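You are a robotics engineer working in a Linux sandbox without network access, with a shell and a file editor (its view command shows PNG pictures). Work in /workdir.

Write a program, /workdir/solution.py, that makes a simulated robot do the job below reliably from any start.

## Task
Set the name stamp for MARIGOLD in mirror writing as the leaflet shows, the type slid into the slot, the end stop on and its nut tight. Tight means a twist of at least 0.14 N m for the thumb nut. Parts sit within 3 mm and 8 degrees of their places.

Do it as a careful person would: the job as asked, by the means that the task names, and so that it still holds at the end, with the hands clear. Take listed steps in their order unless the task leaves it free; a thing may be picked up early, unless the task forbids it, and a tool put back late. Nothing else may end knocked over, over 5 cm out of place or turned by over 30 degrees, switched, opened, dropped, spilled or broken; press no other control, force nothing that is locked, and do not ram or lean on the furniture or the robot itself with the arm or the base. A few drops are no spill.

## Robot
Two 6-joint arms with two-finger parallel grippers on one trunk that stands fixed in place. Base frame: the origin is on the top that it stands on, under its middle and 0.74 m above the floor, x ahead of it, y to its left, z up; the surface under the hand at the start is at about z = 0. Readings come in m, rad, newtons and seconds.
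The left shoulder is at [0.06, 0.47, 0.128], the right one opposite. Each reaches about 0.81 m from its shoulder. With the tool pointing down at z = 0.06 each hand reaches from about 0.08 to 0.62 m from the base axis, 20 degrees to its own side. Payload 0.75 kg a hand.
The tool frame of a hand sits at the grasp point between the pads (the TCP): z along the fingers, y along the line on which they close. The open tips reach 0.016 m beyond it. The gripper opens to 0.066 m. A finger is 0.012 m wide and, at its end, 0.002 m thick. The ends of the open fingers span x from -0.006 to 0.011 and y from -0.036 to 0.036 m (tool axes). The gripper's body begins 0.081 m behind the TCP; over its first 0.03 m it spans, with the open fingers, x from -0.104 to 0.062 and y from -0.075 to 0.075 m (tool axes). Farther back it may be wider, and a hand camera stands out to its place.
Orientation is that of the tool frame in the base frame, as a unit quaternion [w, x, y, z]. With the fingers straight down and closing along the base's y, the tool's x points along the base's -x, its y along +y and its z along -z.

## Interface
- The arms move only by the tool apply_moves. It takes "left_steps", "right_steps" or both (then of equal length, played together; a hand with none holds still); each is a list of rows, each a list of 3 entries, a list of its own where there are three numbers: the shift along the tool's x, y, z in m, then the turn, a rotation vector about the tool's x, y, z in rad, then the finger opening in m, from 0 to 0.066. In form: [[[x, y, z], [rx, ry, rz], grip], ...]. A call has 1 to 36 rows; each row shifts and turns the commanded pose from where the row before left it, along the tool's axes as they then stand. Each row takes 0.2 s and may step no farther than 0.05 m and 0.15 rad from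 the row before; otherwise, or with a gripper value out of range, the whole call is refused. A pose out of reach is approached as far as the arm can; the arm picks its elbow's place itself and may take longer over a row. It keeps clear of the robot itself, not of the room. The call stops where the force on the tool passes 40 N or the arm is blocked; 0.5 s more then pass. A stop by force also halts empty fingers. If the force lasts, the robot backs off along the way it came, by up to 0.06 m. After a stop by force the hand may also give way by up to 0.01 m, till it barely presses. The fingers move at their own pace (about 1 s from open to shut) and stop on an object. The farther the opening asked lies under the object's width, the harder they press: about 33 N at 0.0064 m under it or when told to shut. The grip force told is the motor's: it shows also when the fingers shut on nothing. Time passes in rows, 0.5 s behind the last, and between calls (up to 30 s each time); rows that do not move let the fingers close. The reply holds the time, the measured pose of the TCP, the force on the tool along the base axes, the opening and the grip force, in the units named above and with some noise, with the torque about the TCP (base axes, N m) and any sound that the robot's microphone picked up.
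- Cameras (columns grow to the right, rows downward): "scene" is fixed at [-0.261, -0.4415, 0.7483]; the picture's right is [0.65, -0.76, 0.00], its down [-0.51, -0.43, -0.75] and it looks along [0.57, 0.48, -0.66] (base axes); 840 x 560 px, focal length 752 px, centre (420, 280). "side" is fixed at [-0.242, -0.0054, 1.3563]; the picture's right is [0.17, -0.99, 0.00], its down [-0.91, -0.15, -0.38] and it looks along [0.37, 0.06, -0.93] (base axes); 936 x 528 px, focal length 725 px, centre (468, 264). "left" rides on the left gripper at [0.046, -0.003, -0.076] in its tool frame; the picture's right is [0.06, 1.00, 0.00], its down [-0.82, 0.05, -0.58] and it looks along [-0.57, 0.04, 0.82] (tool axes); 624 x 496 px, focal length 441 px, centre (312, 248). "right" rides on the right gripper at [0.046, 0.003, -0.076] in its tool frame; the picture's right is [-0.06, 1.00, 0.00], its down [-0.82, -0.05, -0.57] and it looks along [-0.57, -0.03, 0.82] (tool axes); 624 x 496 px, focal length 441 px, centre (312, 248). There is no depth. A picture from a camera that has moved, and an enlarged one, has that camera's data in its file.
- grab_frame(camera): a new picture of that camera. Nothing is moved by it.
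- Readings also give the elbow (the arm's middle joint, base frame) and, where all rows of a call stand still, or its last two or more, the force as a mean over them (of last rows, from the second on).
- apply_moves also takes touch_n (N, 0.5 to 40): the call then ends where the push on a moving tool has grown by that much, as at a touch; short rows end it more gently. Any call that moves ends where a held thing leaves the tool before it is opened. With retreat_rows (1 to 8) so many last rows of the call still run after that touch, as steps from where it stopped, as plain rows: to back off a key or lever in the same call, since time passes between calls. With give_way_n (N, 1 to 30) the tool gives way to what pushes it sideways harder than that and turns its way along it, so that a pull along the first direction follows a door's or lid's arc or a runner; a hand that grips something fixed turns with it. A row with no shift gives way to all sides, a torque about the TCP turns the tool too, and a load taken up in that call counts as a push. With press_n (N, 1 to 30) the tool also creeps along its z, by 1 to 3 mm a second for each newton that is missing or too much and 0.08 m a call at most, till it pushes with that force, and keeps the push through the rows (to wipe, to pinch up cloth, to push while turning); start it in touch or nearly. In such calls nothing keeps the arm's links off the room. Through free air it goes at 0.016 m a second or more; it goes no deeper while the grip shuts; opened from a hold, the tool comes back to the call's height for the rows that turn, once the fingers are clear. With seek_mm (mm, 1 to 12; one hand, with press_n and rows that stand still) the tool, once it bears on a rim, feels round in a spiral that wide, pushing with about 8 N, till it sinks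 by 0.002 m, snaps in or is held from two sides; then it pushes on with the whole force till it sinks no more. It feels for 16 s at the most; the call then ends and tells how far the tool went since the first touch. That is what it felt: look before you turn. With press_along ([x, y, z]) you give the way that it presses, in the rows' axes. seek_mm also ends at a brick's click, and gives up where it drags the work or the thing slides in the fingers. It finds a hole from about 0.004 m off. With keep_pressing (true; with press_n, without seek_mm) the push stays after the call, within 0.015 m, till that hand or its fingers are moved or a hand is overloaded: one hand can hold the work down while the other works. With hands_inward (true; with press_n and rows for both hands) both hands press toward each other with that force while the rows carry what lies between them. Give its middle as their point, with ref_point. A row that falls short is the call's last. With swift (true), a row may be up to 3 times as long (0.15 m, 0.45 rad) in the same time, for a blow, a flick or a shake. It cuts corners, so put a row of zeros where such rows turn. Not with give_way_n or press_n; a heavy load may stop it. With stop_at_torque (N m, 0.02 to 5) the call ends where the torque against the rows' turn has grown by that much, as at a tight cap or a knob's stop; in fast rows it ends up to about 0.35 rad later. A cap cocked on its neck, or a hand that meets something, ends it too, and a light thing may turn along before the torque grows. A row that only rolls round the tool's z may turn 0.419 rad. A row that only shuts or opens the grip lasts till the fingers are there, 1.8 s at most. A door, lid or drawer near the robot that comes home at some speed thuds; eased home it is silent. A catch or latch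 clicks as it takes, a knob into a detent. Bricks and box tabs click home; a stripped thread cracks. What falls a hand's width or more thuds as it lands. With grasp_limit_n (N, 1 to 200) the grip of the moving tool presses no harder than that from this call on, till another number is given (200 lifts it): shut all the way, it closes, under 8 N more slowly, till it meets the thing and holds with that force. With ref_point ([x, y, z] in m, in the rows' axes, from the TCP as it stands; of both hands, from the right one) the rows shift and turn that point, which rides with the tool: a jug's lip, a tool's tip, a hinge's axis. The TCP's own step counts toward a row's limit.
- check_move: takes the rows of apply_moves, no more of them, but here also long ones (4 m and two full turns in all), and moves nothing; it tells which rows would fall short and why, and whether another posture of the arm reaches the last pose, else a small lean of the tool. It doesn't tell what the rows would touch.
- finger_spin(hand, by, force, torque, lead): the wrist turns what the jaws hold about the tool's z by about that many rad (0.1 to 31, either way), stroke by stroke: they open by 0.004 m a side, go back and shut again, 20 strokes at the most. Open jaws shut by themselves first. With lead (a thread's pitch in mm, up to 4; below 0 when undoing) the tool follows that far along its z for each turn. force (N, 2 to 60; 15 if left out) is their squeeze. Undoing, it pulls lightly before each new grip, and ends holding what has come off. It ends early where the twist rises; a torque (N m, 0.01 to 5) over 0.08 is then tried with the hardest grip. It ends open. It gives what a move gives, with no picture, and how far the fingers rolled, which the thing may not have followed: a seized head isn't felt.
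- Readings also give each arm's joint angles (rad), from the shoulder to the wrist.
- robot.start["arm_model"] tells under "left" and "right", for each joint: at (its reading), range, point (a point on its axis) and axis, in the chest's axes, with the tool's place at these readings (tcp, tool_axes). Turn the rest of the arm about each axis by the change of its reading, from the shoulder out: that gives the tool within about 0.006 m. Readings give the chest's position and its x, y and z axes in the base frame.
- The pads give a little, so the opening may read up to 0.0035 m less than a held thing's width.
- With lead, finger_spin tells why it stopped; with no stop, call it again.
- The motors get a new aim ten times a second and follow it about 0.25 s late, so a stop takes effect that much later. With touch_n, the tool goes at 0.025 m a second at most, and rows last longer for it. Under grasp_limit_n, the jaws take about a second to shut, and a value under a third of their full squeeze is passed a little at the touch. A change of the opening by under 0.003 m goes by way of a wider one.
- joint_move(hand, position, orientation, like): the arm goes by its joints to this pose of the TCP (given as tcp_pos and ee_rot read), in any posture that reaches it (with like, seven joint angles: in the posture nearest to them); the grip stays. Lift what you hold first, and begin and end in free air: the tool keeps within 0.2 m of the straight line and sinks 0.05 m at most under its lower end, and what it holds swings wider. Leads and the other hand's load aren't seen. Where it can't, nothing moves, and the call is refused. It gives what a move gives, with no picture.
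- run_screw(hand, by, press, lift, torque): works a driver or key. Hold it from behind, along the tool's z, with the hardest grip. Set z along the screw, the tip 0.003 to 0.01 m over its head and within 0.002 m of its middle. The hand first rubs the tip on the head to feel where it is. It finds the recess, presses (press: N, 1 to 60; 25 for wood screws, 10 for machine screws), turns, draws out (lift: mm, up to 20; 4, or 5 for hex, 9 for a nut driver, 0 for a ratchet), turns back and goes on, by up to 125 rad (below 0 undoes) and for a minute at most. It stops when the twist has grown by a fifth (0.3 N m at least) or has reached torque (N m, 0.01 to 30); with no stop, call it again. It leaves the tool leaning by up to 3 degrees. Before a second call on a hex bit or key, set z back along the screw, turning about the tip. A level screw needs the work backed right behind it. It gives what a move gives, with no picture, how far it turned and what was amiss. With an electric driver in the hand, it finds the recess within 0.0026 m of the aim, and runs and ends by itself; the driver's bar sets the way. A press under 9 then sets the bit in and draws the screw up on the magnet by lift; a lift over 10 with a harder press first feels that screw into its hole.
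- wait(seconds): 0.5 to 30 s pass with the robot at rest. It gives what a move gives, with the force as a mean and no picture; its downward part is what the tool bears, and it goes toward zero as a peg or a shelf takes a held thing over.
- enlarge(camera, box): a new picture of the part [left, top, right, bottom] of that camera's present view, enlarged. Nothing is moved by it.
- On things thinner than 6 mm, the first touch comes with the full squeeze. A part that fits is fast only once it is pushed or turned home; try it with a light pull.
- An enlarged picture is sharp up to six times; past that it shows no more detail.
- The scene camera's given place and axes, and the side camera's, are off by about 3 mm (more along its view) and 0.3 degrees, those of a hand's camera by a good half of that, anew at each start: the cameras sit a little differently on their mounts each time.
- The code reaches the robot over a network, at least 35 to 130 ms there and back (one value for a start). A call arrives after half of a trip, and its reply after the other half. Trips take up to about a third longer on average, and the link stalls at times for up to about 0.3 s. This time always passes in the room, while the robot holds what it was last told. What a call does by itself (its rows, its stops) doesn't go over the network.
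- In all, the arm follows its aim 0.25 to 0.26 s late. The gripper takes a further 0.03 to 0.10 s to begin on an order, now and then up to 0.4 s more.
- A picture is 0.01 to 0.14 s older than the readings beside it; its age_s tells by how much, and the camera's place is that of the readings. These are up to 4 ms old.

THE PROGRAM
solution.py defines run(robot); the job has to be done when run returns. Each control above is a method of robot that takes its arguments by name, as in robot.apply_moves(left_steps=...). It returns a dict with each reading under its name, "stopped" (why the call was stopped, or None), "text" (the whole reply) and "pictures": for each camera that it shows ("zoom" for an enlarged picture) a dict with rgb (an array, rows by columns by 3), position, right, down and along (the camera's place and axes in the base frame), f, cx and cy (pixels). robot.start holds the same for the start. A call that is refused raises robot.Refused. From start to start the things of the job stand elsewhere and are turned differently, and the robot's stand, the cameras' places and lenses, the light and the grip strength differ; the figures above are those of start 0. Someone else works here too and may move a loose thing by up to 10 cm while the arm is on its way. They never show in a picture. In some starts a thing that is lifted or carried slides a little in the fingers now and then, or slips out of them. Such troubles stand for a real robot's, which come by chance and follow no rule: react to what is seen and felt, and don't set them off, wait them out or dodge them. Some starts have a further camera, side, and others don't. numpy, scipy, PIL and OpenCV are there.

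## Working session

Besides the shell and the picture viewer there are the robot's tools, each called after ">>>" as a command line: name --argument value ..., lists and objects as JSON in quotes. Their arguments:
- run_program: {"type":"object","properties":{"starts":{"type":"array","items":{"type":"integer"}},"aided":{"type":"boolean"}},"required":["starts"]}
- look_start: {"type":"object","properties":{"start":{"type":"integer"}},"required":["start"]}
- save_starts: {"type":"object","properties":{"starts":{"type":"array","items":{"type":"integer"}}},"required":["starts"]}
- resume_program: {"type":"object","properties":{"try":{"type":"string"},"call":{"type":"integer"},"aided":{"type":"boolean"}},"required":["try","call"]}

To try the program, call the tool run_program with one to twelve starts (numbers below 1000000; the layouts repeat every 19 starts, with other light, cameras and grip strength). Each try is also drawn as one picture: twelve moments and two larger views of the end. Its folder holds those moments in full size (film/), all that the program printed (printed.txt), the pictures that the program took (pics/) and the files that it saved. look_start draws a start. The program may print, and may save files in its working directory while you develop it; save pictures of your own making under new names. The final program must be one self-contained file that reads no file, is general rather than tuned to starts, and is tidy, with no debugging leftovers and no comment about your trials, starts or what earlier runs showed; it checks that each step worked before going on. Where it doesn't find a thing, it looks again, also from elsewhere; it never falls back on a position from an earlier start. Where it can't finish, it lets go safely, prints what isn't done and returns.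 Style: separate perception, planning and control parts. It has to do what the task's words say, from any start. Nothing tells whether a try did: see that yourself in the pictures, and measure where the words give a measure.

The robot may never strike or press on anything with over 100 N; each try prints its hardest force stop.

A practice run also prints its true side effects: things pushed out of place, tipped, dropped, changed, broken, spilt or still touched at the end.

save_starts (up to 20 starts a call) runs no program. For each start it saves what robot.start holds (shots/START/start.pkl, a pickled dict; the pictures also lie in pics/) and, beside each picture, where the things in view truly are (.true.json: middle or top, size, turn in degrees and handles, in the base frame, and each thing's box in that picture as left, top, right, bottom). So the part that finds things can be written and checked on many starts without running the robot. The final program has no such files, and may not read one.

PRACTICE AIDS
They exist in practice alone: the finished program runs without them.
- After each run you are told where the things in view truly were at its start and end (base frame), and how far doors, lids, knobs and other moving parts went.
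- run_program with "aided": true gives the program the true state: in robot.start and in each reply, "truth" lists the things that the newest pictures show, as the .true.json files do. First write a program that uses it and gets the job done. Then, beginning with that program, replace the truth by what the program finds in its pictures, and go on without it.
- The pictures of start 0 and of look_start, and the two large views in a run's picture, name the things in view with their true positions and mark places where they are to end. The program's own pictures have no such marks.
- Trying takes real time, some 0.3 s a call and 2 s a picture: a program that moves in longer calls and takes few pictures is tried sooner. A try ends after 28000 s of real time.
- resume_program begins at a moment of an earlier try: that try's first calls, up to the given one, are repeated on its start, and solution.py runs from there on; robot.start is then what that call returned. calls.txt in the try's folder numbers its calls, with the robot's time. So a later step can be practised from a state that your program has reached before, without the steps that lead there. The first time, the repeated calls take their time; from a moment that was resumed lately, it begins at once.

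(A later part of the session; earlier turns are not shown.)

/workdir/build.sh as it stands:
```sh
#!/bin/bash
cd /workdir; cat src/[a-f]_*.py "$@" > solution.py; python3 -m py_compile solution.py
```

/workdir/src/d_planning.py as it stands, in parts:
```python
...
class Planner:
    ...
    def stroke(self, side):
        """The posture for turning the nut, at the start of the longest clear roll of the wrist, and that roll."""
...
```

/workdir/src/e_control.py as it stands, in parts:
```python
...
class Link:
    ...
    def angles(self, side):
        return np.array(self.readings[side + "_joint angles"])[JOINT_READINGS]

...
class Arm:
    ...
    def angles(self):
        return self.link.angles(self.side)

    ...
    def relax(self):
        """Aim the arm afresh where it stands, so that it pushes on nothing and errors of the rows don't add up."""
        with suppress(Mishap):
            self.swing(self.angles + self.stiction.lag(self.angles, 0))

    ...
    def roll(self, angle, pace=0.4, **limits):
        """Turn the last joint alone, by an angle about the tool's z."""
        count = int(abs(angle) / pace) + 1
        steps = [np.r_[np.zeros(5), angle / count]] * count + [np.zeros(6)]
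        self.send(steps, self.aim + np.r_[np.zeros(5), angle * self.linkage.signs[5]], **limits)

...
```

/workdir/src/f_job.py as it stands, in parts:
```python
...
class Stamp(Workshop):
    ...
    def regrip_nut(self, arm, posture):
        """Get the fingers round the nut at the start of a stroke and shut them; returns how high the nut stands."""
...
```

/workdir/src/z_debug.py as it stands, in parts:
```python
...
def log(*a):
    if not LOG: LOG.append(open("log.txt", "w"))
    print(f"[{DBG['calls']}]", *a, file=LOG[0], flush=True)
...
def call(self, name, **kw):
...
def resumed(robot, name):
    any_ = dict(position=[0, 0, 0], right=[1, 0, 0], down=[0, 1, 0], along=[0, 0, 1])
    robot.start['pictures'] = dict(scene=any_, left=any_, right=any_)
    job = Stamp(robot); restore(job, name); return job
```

```bash
cd /workdir; cut -c1-175 runs/023_start101/log.txt | head -36; awk -F'[][]' '$2>=520' runs/027_start125/log.txt | grep -v "roll 0.04" | cut -c1-150
```

```text
[2] {'end stop': {'name': 'end stop', 'centre': [0.334, -0.063, 0.03], 'size': [0.068, 0.026, 0.019], 'yaw': -90.0, 'tilt': 0, 'foot_top_z': [0.02, 0.039]}, 'thumb nut': {'nam
[2] d 0.00 at -2.854 lag 0 twist -0.00 op 18.9 F [0.2 0.5 0. ] {'end stop': [-90.0], 'thumb nut': [159.0], 'type holder': [-90.0]} 
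[4] d 0.04 at -2.833 lag 19 twist 0.24 op 18.9 F [0.8 2.1 0.7] {'end stop': [-90.0], 'thumb nut': [158.0], 'type holder': [-90.0]} 
[6] d 0.04 at -2.794 lag 20 twist 0.20 op 18.9 F [-0.8  1.8 -0.2] {'end stop': [-91.0], 'thumb nut': [157.0], 'type holder': [-90.0]} 
[8] d 0.04 at -2.754 lag 20 twist 0.19 op 18.9 F [1.8 2.7 0.3] {'end stop': [-91.0], 'thumb nut': [156.0], 'type holder': [-90.0]} 
[10] d 0.04 at -2.710 lag 16 twist 0.18 op 18.9 F [ 0.8  2.1 -0.2] {'end stop': [-91.0], 'thumb nut': [156.0], 'type holder': [-90.0]} 
[12] d 0.04 at -2.670 lag 16 twist 0.18 op 18.8 F [2.1 2.  0. ] {'end stop': [-91.0], 'thumb nut': [156.0], 'type holder': [-90.0]} 
[14] d 0.04 at -2.632 lag 18 twist 0.13 op 18.8 F [ 1.7  1.7 -0.4] {'end stop': [-91.0], 'thumb nut': [156.0], 'type holder': [-90.0]} 
[16] d 0.04 at -2.587 lag 13 twist 0.11 op 18.6 F [0.9 1.7 0.2] {'end stop': [-91.0], 'thumb nut': [156.0], 'type holder': [-90.0]} 
[18] d 0.04 at -2.536 lag 2 twist 0.08 op 18.6 F [-0.9 -2.4 -0.4] {'end stop': [-91.0], 'thumb nut': [155.0], 'type holder': [-90.0]} 
[20] d 0.04 at -2.510 lag 16 twist 0.16 op 18.5 F [ 2.2  1.7 -0.3] {'end stop': [-91.0], 'thumb nut': [155.0], 'type holder': [-90.0]} 
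[22] d 0.04 at -2.478 lag 24 twist 0.22 op 18.5 F [2.2 1.3 0.6] {'end stop': [-91.0], 'thumb nut': [155.0], 'type holder': [-90.0]} 
[24] d 0.04 at -2.443 lag 29 twist 0.25 op 18.5 F [1.6 1.1 0.2] {'end stop': [-91.0], 'thumb nut': [154.0], 'type holder': [-90.0]} 
[26] d 0.04 at -2.403 lag 29 twist 0.27 op 18.6 F [ 2.1  1.2 -0.1] {'end stop': [-91.0], 'thumb nut': [153.0], 'type holder': [-90.0]} 
[28] d 0.04 at -2.363 lag 29 twist 0.25 op 18.6 F [4.6 5.  0.8] {'end stop': [-91.0], 'thumb nut': [152.0], 'type holder': [-90.0]} 
[30] d 0.04 at -2.327 lag 33 twist 0.34 op 18.6 F [4.6 5.  0.8] {'end stop': [-91.0], 'thumb nut': [151.0], 'type holder': [-90.0]} 
[32] d 0.04 at -2.292 lag 38 twist 0.36 op 18.6 F [ 0.6 -1.3  0.6] {'end stop': [-91.0], 'thumb nut': [149.0], 'type holder': [-90.0]} 
[34] d 0.04 at -2.251 lag 37 twist 0.32 op 18.6 F [-0.3 -1.4  0.1] {'end stop': [-91.0], 'thumb nut': [149.0], 'type holder': [-90.0]} 
[36] d 0.04 at -2.206 lag 32 twist 0.34 op 18.7 F [ 0.5 -1.2 -0.5] {'end stop': [-91.0], 'thumb nut': [148.0], 'type holder': [-90.0]} 
[38] d 0.04 at -2.168 lag 34 twist 0.33 op 18.8 F [ 0.5 -1.9 -0.3] {'end stop': [-91.0], 'thumb nut': [148.0], 'type holder': [-90.0]} 
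[40] d 0.04 at -2.128 lag 34 twist 0.28 op 18.8 F [ 0.2 -1.6 -0.6] {'end stop': [-91.0], 'thumb nut': [148.0], 'type holder': [-90.0]} 
[42] d 0.04 at -2.072 lag 18 twist 0.10 op 18.8 F [ 0.7 -1.1  0.1] {'end stop': [-91.0], 'thumb nut': [147.0], 'type holder': [-90.0]} 
[44] d 0.04 at -2.028 lag 14 twist 0.10 op 18.6 F [2.2 0.4 0.3] {'end stop': [-91.0], 'thumb nut': [147.0], 'type holder': [-90.0]} 
[46] d 0.04 at -1.991 lag 17 twist 0.11 op 18.5 F [-1.  -3.   0.7] {'end stop': [-91.0], 'thumb nut': [147.0], 'type holder': [-90.0]} 
[48] d 0.04 at -1.950 lag 16 twist 0.09 op 18.4 F [-1.7 -4.   0. ] {'end stop': [-91.0], 'thumb nut': [147.0], 'type holder': [-90.0]} 
[50] d 0.04 at -1.918 lag 24 twist 0.17 op 18.4 F [ 0.5 -0.2  0.5] {'end stop': [-91.0], 'thumb nut': [147.0], 'type holder': [-90.0]} 
[52] d 0.04 at -1.880 lag 26 twist 0.20 op 18.4 F [ 0.6 -0.7  0.2] {'end stop': [-91.0], 'thumb nut': [147.0], 'type holder': [-90.0]} 
[54] d 0.04 at -1.840 lag 26 twist 0.22 op 18.4 F [ 0.4 -1.1 -0.8] {'end stop': [-91.0], 'thumb nut': [147.0], 'type holder': [-90.0]} 
[56] d 0.04 at -1.791 lag 17 twist 0.16 op 18.5 F [-0.2 -1.  -0.5] {'end stop': [-91.0], 'thumb nut': [147.0], 'type holder': [-90.0]} 
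[58] d 0.04 at -1.754 lag 20 twist 0.21 op 18.5 F [5.3 4.8 0.3] {'end stop': [-91.0], 'thumb nut': [147.0], 'type holder': [-90.0]} 
[60] d 0.04 at -1.693 lag -1 twist -0.04 op 18.0 F [ 4.7  5.7 -0.5] {'end stop': [-91.0], 'thumb nut': [147.0], 'type holder': [-90.0]} 
[62] d 0.04 at -1.665 lag 11 twist 0.12 op 17.8 F [1.6 1.2 0. ] {'end stop': [-91.0], 'thumb nut': [147.0], 'type holder': [-90.0]} 
[64] d -0.04 at -1.676 lag -18 twist -0.10 op 17.8 F [2.5 2.1 0.2] {'end stop': [-91.0], 'thumb nut': [147.0], 'type holder': [-90.0]} 
[66] d -0.04 at -1.712 lag -22 twist -0.14 op 17.8 F [-1.6 -2.8 -0.3] {'end stop': [-91.0], 'thumb nut': [147.0], 'type holder': [-90.0]} 
[68] d -0.04 at -1.745 lag -29 twist -0.17 op 17.9 F [ 0.6 -1.8  0. ] {'end stop': [-91.0], 'thumb nut': [147.0], 'type holder': [-90.0]} 
[70] d -0.04 at -1.805 lag -9 twist -0.10 op 17.4 F [ 3.4  1.3 -0.2] {'end stop': [-91.0], 'thumb nut': [147.0], 'type holder': [-90.0]} 
[520]       grip p159 thumb nut 0.86 1.00 [-0.2  0.4  0.1] [ 0.  0. -0.]
[522]       grip p160 thumb nut 0.82 1.00 [-0.  -0.2  0.1] [-0.1 -0.1  0. ]
[532]     lowered [ 0.3  0.3 -1.1] [-0.5  0.2 -0. ]
[534]       roll 5.67 twist 0.05 op 18.9 grip 23.2
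[537]       regrip_nut p165 thumb nut 0.83 1.00 [ 0.5 -0.6 -1.3] [0.2 0.1 0. ]
[543]       settle by regrip_nut from [ 0.8 -1.6  1.8] [ 0.6  1.3 -0. ] n=6 to [-0.6  1.5 -0.9] [ 1.7  1.  -0.6]
[544]     nut at 30.7 tips [ 1.4 -0.6  6.3]
[545]       roll 5.70 twist 0.01 op 19.1 grip 22.7
[548]       regrip_nut p166 thumb nut 0.81 1.00 [ 0.5 -0.7 -0.9] [0.2 0.2 0. ]
[549]     nut at 29.8 tips [ 0.5 -0.2  6.4]
[550]       roll 5.70 twist 0.03 op 18.7 grip 22.7
[553]       regrip_nut p167 thumb nut 0.83 1.00 [ 0.4 -0.6 -0.9] [0.2 0.1 0. ]
[555]     nut at 28.9 tips [-0.6 -0.2  6.7]
[556]       roll 5.70 twist 0.05 op 18.7 grip 22.6
[559]       regrip_nut p168 thumb nut 0.79 1.00 [ 0.4 -0.5 -1.1] [0.2 0.1 0. ]
[560]     nut at 27.7 tips [-0.3 -1.   7.3]
[561]       roll 5.70 twist 0.02 op 18.9 grip 22.8
[564]       regrip_nut p169 thumb nut 0.83 1.00 [ 0.4 -0.5 -0.9] [0.2 0.2 0. ]
[565]     nut at 26.9 tips [-0.9 -0.1  7.1]
[566]       roll 5.70 twist 0.03 op 18.9 grip 22.8
[569]       regrip_nut p170 thumb nut 0.83 1.00 [ 0.4 -0.4 -1.1] [0.2 0.2 0. ]
[570]     nut at 25.8 tips [-0.5  0.1  7.6]
[571] STOPPED apply_moves stopped in row 16 (left hand): the torque grew by the amount asked; the commanded pose is now the measured one
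[572] MISHAP in send stopped in row 16 (left hand): the torque grew by the amount asked; the commanded pose is now the measured one
[575]       regrip_nut p171 thumb nut 0.84 1.00 [ 0.4 -0.3 -0.6] [0.3 0.2 0. ]
[577]     nut at 25.1 tips [ 0.8 -0.2  8.5]
[595]       regrip_nut p172 thumb nut 0.80 1.00 [ 0.2 -0.4  0.1] [0.3 0.1 0. ]
[597]     nut at 25.2 tips [-1.8  0.8  5.6]
[615]       regrip_nut p173 thumb nut 0.81 1.00 [ 0.3 -0.4  0.1] [0.3 0.1 0. ]
[617]     nut at 25.3 tips [-0.4 -0.2  4.4]
[635]       regrip_nut p174 thumb nut 0.86 1.00 [ 0.3 -0.4 -0.1] [0.3 0.1 0. ]
[636]     nut at 25.2 tips [0.5 0.1 4.6]
```

```bash
cd /workdir; cat > src/x14.py <<'EOF'
def run(robot):
    job = resumed(robot, END); link = job.link
    arm = min(job.arms.values(), key=lambda a: a.opening); job.working = arm; arm.grip = 0; arm.relax()
    posture, turn = job.planner.stroke(arm.side)
    def yaw():
        t = {x['name']: x for x in link.call('grab_frame', camera=arm.side).get('truth', [])}
        return [t[k]['yaw'] if k in t else None for k in ('thumb nut', 'end stop', 'type holder')]
    def lag(): return round(1000 * (arm.aim[5] - arm.angles[5]) * arm.linkage.signs[5])
    log('X start', yaw())
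    def steps(n, d):
        out = []
        for _ in range(n):
            arm.roll(d); out.append(f"{arm.twist:.2f}/{lag()}/{yaw()[0]:.0f}")
        log('X steps', d, ' '.join(out), yaw())
    for k in range(2):
        job.regrip_nut(arm, posture); steps(15, .04)
    for limit in (0.14, 0.17, 0.2, 0.23, 0.26):
        job.regrip_nut(arm, posture)
        try: arm.roll(0.6, 0.1, stop_at_torque=limit); log('X roll no stop', limit, yaw())
        except Mishap as e: log('X roll stop', limit, str(e)[:70], yaw())
    for k in range(2):
        job.regrip_nut(arm, posture)
        with suppress(Mishap): arm.roll(0.8, 0.41)
        log('X fast', yaw())
    for torque in (0.2, 0.3):
        job.regrip_nut(arm, posture)
        r = link.call('finger_spin', hand=arm.side, by=1.0, force=60, torque=torque, lead=1.0)
        log('X spin', torque, r['stopped'], [l for l in r['text'].split('\n') if not l.startswith(('left_', 'right_', 'chest', 'truth'))], yaw())
        arm.grip = arm.opening; arm.aim = arm.angles; arm.relax()
    for k in range(2):
        job.regrip_nut(arm, posture); steps(14, -.04)
    for k in range(2):
        job.regrip_nut(arm, posture); steps(20, .04)
END = '/workdir/runs/027_start125/end.pkl'
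EOF
./build.sh src/z_debug.py src/x14.py
```

```text
(no output)
```

>>> resume_program --try "runs/027_start125" --call 572 --aided true

```text
start 125: the program crashed; ended at 1074 s after 147 calls; force stops 0; side effects: type nut is still touched; picture: runs/028_start125/film.png
truly, at the start (base frame, m): blank spacer middle [0.157, 0.174, 0.011], turned 128.0 degrees; letter d type middle [0.154, 0.014, 0.013], turned 92.0 degrees; letter l type middle [0.081, 0.167, 0.013], turned 106.0 degrees; letter o type middle [0.091, -0.036, 0.013], turned -54.0 degrees; letter g type middle [0.154, 0.057, 0.013], turned 73.0 degrees; letter i type middle [0.352, -0.111, 0.013], turned -132.0 degrees; letter r type middle [0.227, 0.318, 0.013], turned -61.0 degrees; letter a type middle [0.21, -0.202, 0.013], turned 93.0 degrees; letter m type middle [0.208, 0.263, 0.013], turned -168.0 degrees; blank spacer middle [0.165, -0.078, 0.011], turned 113.0 degrees; end stop middle [0.369, 0.032, 0.01], turned -69.0 degrees; thumb nut middle [0.213, 0.092, 0.007], turned -160.0 degrees; pattern card middle [0.504, -0.5, 0.076], turned -90.0 degrees; knurled nut middle [0.38, -0.47, 0.005], turned -90.0 degrees; knurled nut middle [0.38, -0.4, 0.005], turned -90.0 degrees; leaflet middle [0.497, 0.41, 0.133], turned -88.0 degrees
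truly, at the end (base frame, m): blank spacer middle [0.284, 0.174, 0.031], turned -90.0 degrees; letter d type middle [0.284, 0.16, 0.033], turned -90.0 degrees; letter l type middle [0.284, 0.144, 0.033], turned -90.0 degrees; letter o type middle [0.284, 0.128, 0.033], turned -90.0 degrees; letter g type middle [0.284, 0.11, 0.033], turned -90.0 degrees; letter i type middle [0.284, 0.095, 0.033], turned -90.0 degrees; letter r type middle [0.284, 0.082, 0.033], turned -90.0 degrees; letter a type middle [0.285, 0.065, 0.033], turned -90.0 degrees; letter m type middle [0.284, 0.045, 0.033], turned -90.0 degrees; blank spacer middle [0.285, 0.029, 0.031], turned 90.0 degrees; end stop middle [0.284, -0.013, 0.03], turned -91.0 degrees; thumb nut middle [0.285, -0.033, 0.032], turned -163.0 degrees; type holder middle [0.285, 0.07, 0.021], turned -90.0 degrees; letter n type middle [0.34, -0.19, 0.013], turned -94.0 degrees; pattern card middle [0.497, -0.073, 0.076], turned -96.0 degrees; knurled nut middle [0.38, -0.4, 0.005], turned -90.0 degrees
Traceback (most recent call last):
  File "solution.py", line 2199, in run
    job.regrip_nut(arm, posture); steps(14, -.04)
    ~~~~~~~~~~~~~~^^^^^^^^^^^^^^
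  File "solution.py", line 2092, in g
    try: r = f(self, *a, **k)
             ~^^^^^^^^^^^^^^^
  File "solution.py", line 1957, in regrip_nut
    raise Mishap("the fingers miss the nut")
<run_path>.Mishap: the fingers miss the nut
```

```bash
cd /workdir; grep -E "\] X |nut at|STOPPED" runs/028_start125/log.txt | cut -c1-520
```

```text
[656] X start [-160.0, -90.0, -90.0]
[662]     nut at 25.0 tips [-0.2 -0.6  7.5]
[693] X steps 0.04 0.12/10/-160 0.15/16/-160 0.14/19/-160 0.16/27/-161 0.19/22/-161 0.20/18/-161 0.13/17/-161 0.13/13/-161 0.11/18/-161 0.07/11/-161 0.08/6/-161 0.03/9/-161 -0.03/7/-161 0.05/10/-161 0.16/15/-161 [-161.0, -90.0, -90.0]
[698]     nut at 25.2 tips [-0.4 -0.2  4.5]
[729] X steps 0.04 0.06/10/-161 0.09/19/-161 0.17/24/-162 0.20/24/-162 0.18/22/-162 0.15/18/-162 0.17/24/-163 0.19/23/-163 0.05/6/-163 0.07/7/-163 0.08/9/-163 0.07/14/-163 0.13/16/-163 0.14/17/-163 0.14/19/-163 [-163.0, -90.0, -90.0]
[734]     nut at 25.1 tips [-1.1 -0.2  4.1]
[735] STOPPED apply_moves stopped in row 3 (left hand): the torque grew by the amount asked; the commanded pose is now the measured one
[737] X roll stop 0.14 stopped in row 3 (left hand): the torque grew by the amount asked; the [-163.0, -90.0, -90.0]
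[741]     nut at 25.1 tips [-1.8 -0.1  3.5]
[742] STOPPED apply_moves stopped in row 3 (left hand): the torque grew by the amount asked; the commanded pose is now the measured one
[744] X roll stop 0.17 stopped in row 3 (left hand): the torque grew by the amount asked; the [-163.0, -90.0, -90.0]
[749]     nut at 25.2 tips [-0.5  0.1  4.6]
[751] X roll no stop 0.2 [-164.0, -91.0, -90.0]
[755]     nut at 25.2 tips [-0.5 -0.2  4. ]
[757] X roll no stop 0.23 [-164.0, -91.0, -90.0]
[761]     nut at 25.2 tips [ 0.3 -0.4  5.1]
[763] X roll no stop 0.26 [-165.0, -91.0, -90.0]
[767]     nut at 25.2 tips [ 0.2 -0.3  4.5]
[769] X fast [-165.0, -91.0, -90.0]
[773]     nut at 24.9 tips [0.1 0.  4.8]
[775] X fast [-165.0, -91.0, -90.0]
[779]     nut at 25.0 tips [0.2 0.1 5.8]
[780] STOPPED finger_spin the twist at the wrist rose to the torque asked for
[781] X spin 0.2 the twist at the wrist rose to the torque asked for ['t: 1034.1', 'fingers rolled: 0.698', 'strokes: 2', 'stopped: the twist at the wrist rose to the torque asked for'] [-162.0, -90.0, -90.0]
[789]     nut at 25.1 tips [0.2 0.  6.1]
[790] STOPPED finger_spin the grip shut on nothing
[791] X spin 0.3 the grip shut on nothing ['t: 1061.7', 'fingers rolled: 0.768', 'strokes: 1', 'stopped: the grip shut on nothing'] [-163.0, -90.0, -90.0]
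```

```bash
cd /workdir; cat > src/x14.py <<'EOF'
def run(robot):
    job = resumed(robot, END); link = job.link
    arm = min(job.arms.values(), key=lambda a: a.opening); job.working = arm; arm.grip = 0; arm.relax()
    posture, turn = job.planner.stroke(arm.side); posture[5] = arm.angles[5] * 0.5
    def yaw():
        t = {x['name']: x for x in link.call('grab_frame', camera=arm.side).get('truth', [])}
        return [t[k]['yaw'] if k in t else None for k in ('thumb nut', 'end stop', 'type holder')]
    def lag(): return round(1000 * (arm.aim[5] - arm.angles[5]) * arm.linkage.signs[5])
    log('X start', yaw())
    def steps(n, d):
        out = []
        for _ in range(n):
            try: arm.roll(d)
            except Mishap: out.append('mishap'); break
            out.append(f"{arm.twist:.2f}/{lag()}/{yaw()[0]:.0f}")
        log('X steps', d, ' '.join(out), yaw())
    job.regrip_nut(arm, posture); steps(14, -.04); steps(36, .02)
    job.regrip_nut(arm, posture); steps(14, -.04); steps(36, .02)
    for k in range(3):
        job.regrip_nut(arm, posture); steps(15, .04)
    job.regrip_nut(arm, posture); steps(16, -.04)
END = '/workdir/runs/027_start125/end.pkl'
EOF
./build.sh src/z_debug.py src/x14.py
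```

```text
(no output)
```

>>> resume_program --try "runs/027_start125" --call 572 --aided true

```text
start 125: the program ran to its end; ended at 1115 s after 359 calls; force stops 0; side effects: type nut is still touched; picture: runs/029_start125/film.png
truly, at the start (base frame, m): blank spacer middle [0.157, 0.174, 0.011], turned 128.0 degrees; letter d type middle [0.154, 0.014, 0.013], turned 92.0 degrees; letter l type middle [0.081, 0.167, 0.013], turned 106.0 degrees; letter o type middle [0.091, -0.036, 0.013], turned -54.0 degrees; letter g type middle [0.154, 0.057, 0.013], turned 73.0 degrees; letter i type middle [0.352, -0.111, 0.013], turned -132.0 degrees; letter r type middle [0.227, 0.318, 0.013], turned -61.0 degrees; letter a type middle [0.21, -0.202, 0.013], turned 93.0 degrees; letter m type middle [0.208, 0.263, 0.013], turned -168.0 degrees; blank spacer middle [0.165, -0.078, 0.011], turned 113.0 degrees; end stop middle [0.369, 0.032, 0.01], turned -69.0 degrees; thumb nut middle [0.213, 0.092, 0.007], turned -160.0 degrees; pattern card middle [0.504, -0.5, 0.076], turned -90.0 degrees; knurled nut middle [0.38, -0.47, 0.005], turned -90.0 degrees; knurled nut middle [0.38, -0.4, 0.005], turned -90.0 degrees; leaflet middle [0.497, 0.41, 0.133], turned -88.0 degrees
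truly, at the end (base frame, m): blank spacer middle [0.285, 0.174, 0.031], turned -90.0 degrees; letter d type middle [0.285, 0.16, 0.033], turned -90.0 degrees; letter l type middle [0.285, 0.144, 0.033], turned -90.0 degrees; letter o type middle [0.285, 0.128, 0.033], turned -90.0 degrees; letter g type middle [0.284, 0.109, 0.033], turned -90.0 degrees; letter i type middle [0.284, 0.095, 0.033], turned -90.0 degrees; letter r type middle [0.284, 0.082, 0.033], turned -90.0 degrees; letter a type middle [0.285, 0.065, 0.033], turned -90.0 degrees; letter m type middle [0.285, 0.045, 0.033], turned -90.0 degrees; blank spacer middle [0.285, 0.029, 0.031], turned 90.0 degrees; end stop middle [0.285, -0.013, 0.03], turned -91.0 degrees; thumb nut middle [0.285, -0.033, 0.032], turned -151.0 degrees; type holder middle [0.285, 0.07, 0.021], turned -90.0 degrees; letter n type middle [0.34, -0.19, 0.013], turned -94.0 degrees; pattern card middle [0.497, -0.073, 0.076], turned -96.0 degrees; knurled nut middle [0.38, -0.4, 0.005], turned -90.0 degrees
```

```bash
cd /workdir; grep -E "\] X |nut at|STOPPED" runs/029_start125/log.txt | cut -c1-700
```

```text
[656] X start [-160.0, -90.0, -90.0]
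[661]     nut at 24.7 tips [-1.4  0.1  5.8]
[690] X steps -0.04 -0.18/-25/-160 -0.19/-25/-158 -0.15/-18/-156 -0.15/-18/-153 -0.13/-14/-151 -0.10/-12/-148 -0.05/-15/-146 -0.08/-7/-144 -0.07/-8/-141 -0.06/-8/-139 -0.03/-8/-137 -0.07/-6/-134 -0.03/-4/-132 -0.05/-2/-129 [-129.0, -90.0, -90.0]
[763] X steps 0.02 0.02/6/-130 0.06/6/-131 0.04/7/-131 0.05/6/-132 0.05/7/-133 0.02/8/-133 0.06/5/-134 0.03/6/-135 0.07/8/-136 0.04/4/-137 0.07/8/-138 0.03/6/-139 0.07/10/-140 0.10/9/-141 0.07/8/-142 0.08/7/-142 0.06/8/-143 0.10/10/-144 0.06/8/-145 0.09/7/-146 0.09/11/-146 0.11/12/-147 0.12/13/-148 0.10/15/-148 0.14/16/-149 0.15/13/-150 0.11/16/-150 0.17/15/-151 0.15/17/-152 0.19/13/-152 0.17/16/-153 0.10/16/-154 0.21/12/-154 0.18/18/-155 0.15/15/-156 0.20/20/-156 [-156.0, -90.0, -90.0]
[767]     nut at 24.9 tips [-1.3  0.7  5.4]
[796] X steps -0.04 -0.16/-22/-155 -0.16/-18/-153 -0.10/-18/-150 -0.12/-16/-148 -0.07/-14/-146 -0.06/-14/-143 -0.07/-14/-141 -0.02/-10/-138 -0.03/-8/-136 -0.03/-10/-134 -0.03/-6/-131 -0.03/-4/-129 -0.03/-6/-127 -0.06/-13/-125 [-125.0, -90.0, -90.0]
[869] X steps 0.02 0.06/4/-125 -0.01/3/-126 0.00/2/-127 0.03/1/-128 0.02/0/-130 0.00/8/-130 0.03/5/-131 0.02/4/-133 0.08/5/-134 0.05/6/-135 0.05/8/-136 0.05/4/-137 0.05/8/-138 0.04/9/-139 0.06/6/-140 0.05/5/-141 0.07/6/-142 0.11/7/-143 0.12/4/-144 0.13/10/-145 0.05/9/-146 0.10/8/-147 0.11/7/-148 0.14/6/-149 0.13/11/-149 0.11/10/-150 0.10/12/-151 0.13/13/-152 0.18/12/-152 0.16/13/-153 0.18/16/-154 0.16/18/-154 0.17/14/-155 0.18/14/-156 0.20/15/-156 0.18/13/-157 [-157.0, -91.0, -90.0]
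[874]     nut at 25.0 tips [ 0.3 -0.2  3.6]
[905] X steps 0.04 0.07/4/-157 0.13/11/-157 0.15/13/-157 0.20/13/-158 0.14/12/-158 0.19/14/-158 0.19/19/-158 0.17/16/-159 0.13/14/-159 0.03/3/-159 0.06/-1/-159 0.09/4/-159 0.09/8/-159 0.15/16/-159 0.09/6/-159 [-159.0, -91.0, -90.0]
[910]     nut at 24.9 tips [0.3 0.3 4.3]
[941] X steps 0.04 0.00/1/-159 0.07/6/-159 0.13/4/-159 0.22/11/-160 0.19/19/-160 0.18/16/-160 0.20/9/-160 0.14/14/-160 0.12/8/-161 0.11/5/-161 0.08/8/-161 0.11/1/-161 0.07/4/-161 0.04/-3/-161 0.01/-3/-161 [-161.0, -91.0, -90.0]
[945]     nut at 24.8 tips [ 0.1 -0.1  4. ]
[976] X steps 0.04 0.05/1/-161 0.03/-3/-161 0.10/8/-161 0.17/16/-161 0.20/18/-161 0.27/25/-161 0.25/21/-162 0.23/24/-162 0.22/21/-162 0.16/17/-162 0.05/8/-163 -0.00/1/-163 0.06/4/-163 0.08/1/-163 0.09/11/-163 [-163.0, -91.0, -90.0]
[980]     nut at 24.9 tips [-0.   0.1  3.9]
[1013] X steps -0.04 -0.16/-27/-162 -0.16/-18/-162 -0.15/-20/-162 -0.08/-21/-162 -0.07/-19/-162 -0.06/-10/-162 -0.05/-10/-162 -0.03/-5/-162 -0.08/-17/-162 -0.10/-20/-162 -0.12/-24/-161 -0.21/-36/-161 -0.24/-36/-159 -0.22/-28/-156 -0.16/-25/-154 -0.15/-19/-151 [-151.0, -91.0, -90.0]
```

```bash
cd /workdir; ./build.sh; cmp solution.py tmp/final_candidate_1.py && echo same; grep -nE "open\(|pickle|truth|DBG|log\(\"|print\(" solution.py; wc -l solution.py
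```

```text
same
2028:            print(f"Stopped: {trouble}. Not done: {', '.join(name for name, _ in steps[index:])}.")
2031:        print("The stamp is set for MARIGOLD, the end stop is on and its nut is tight.")
2032 solution.py
```

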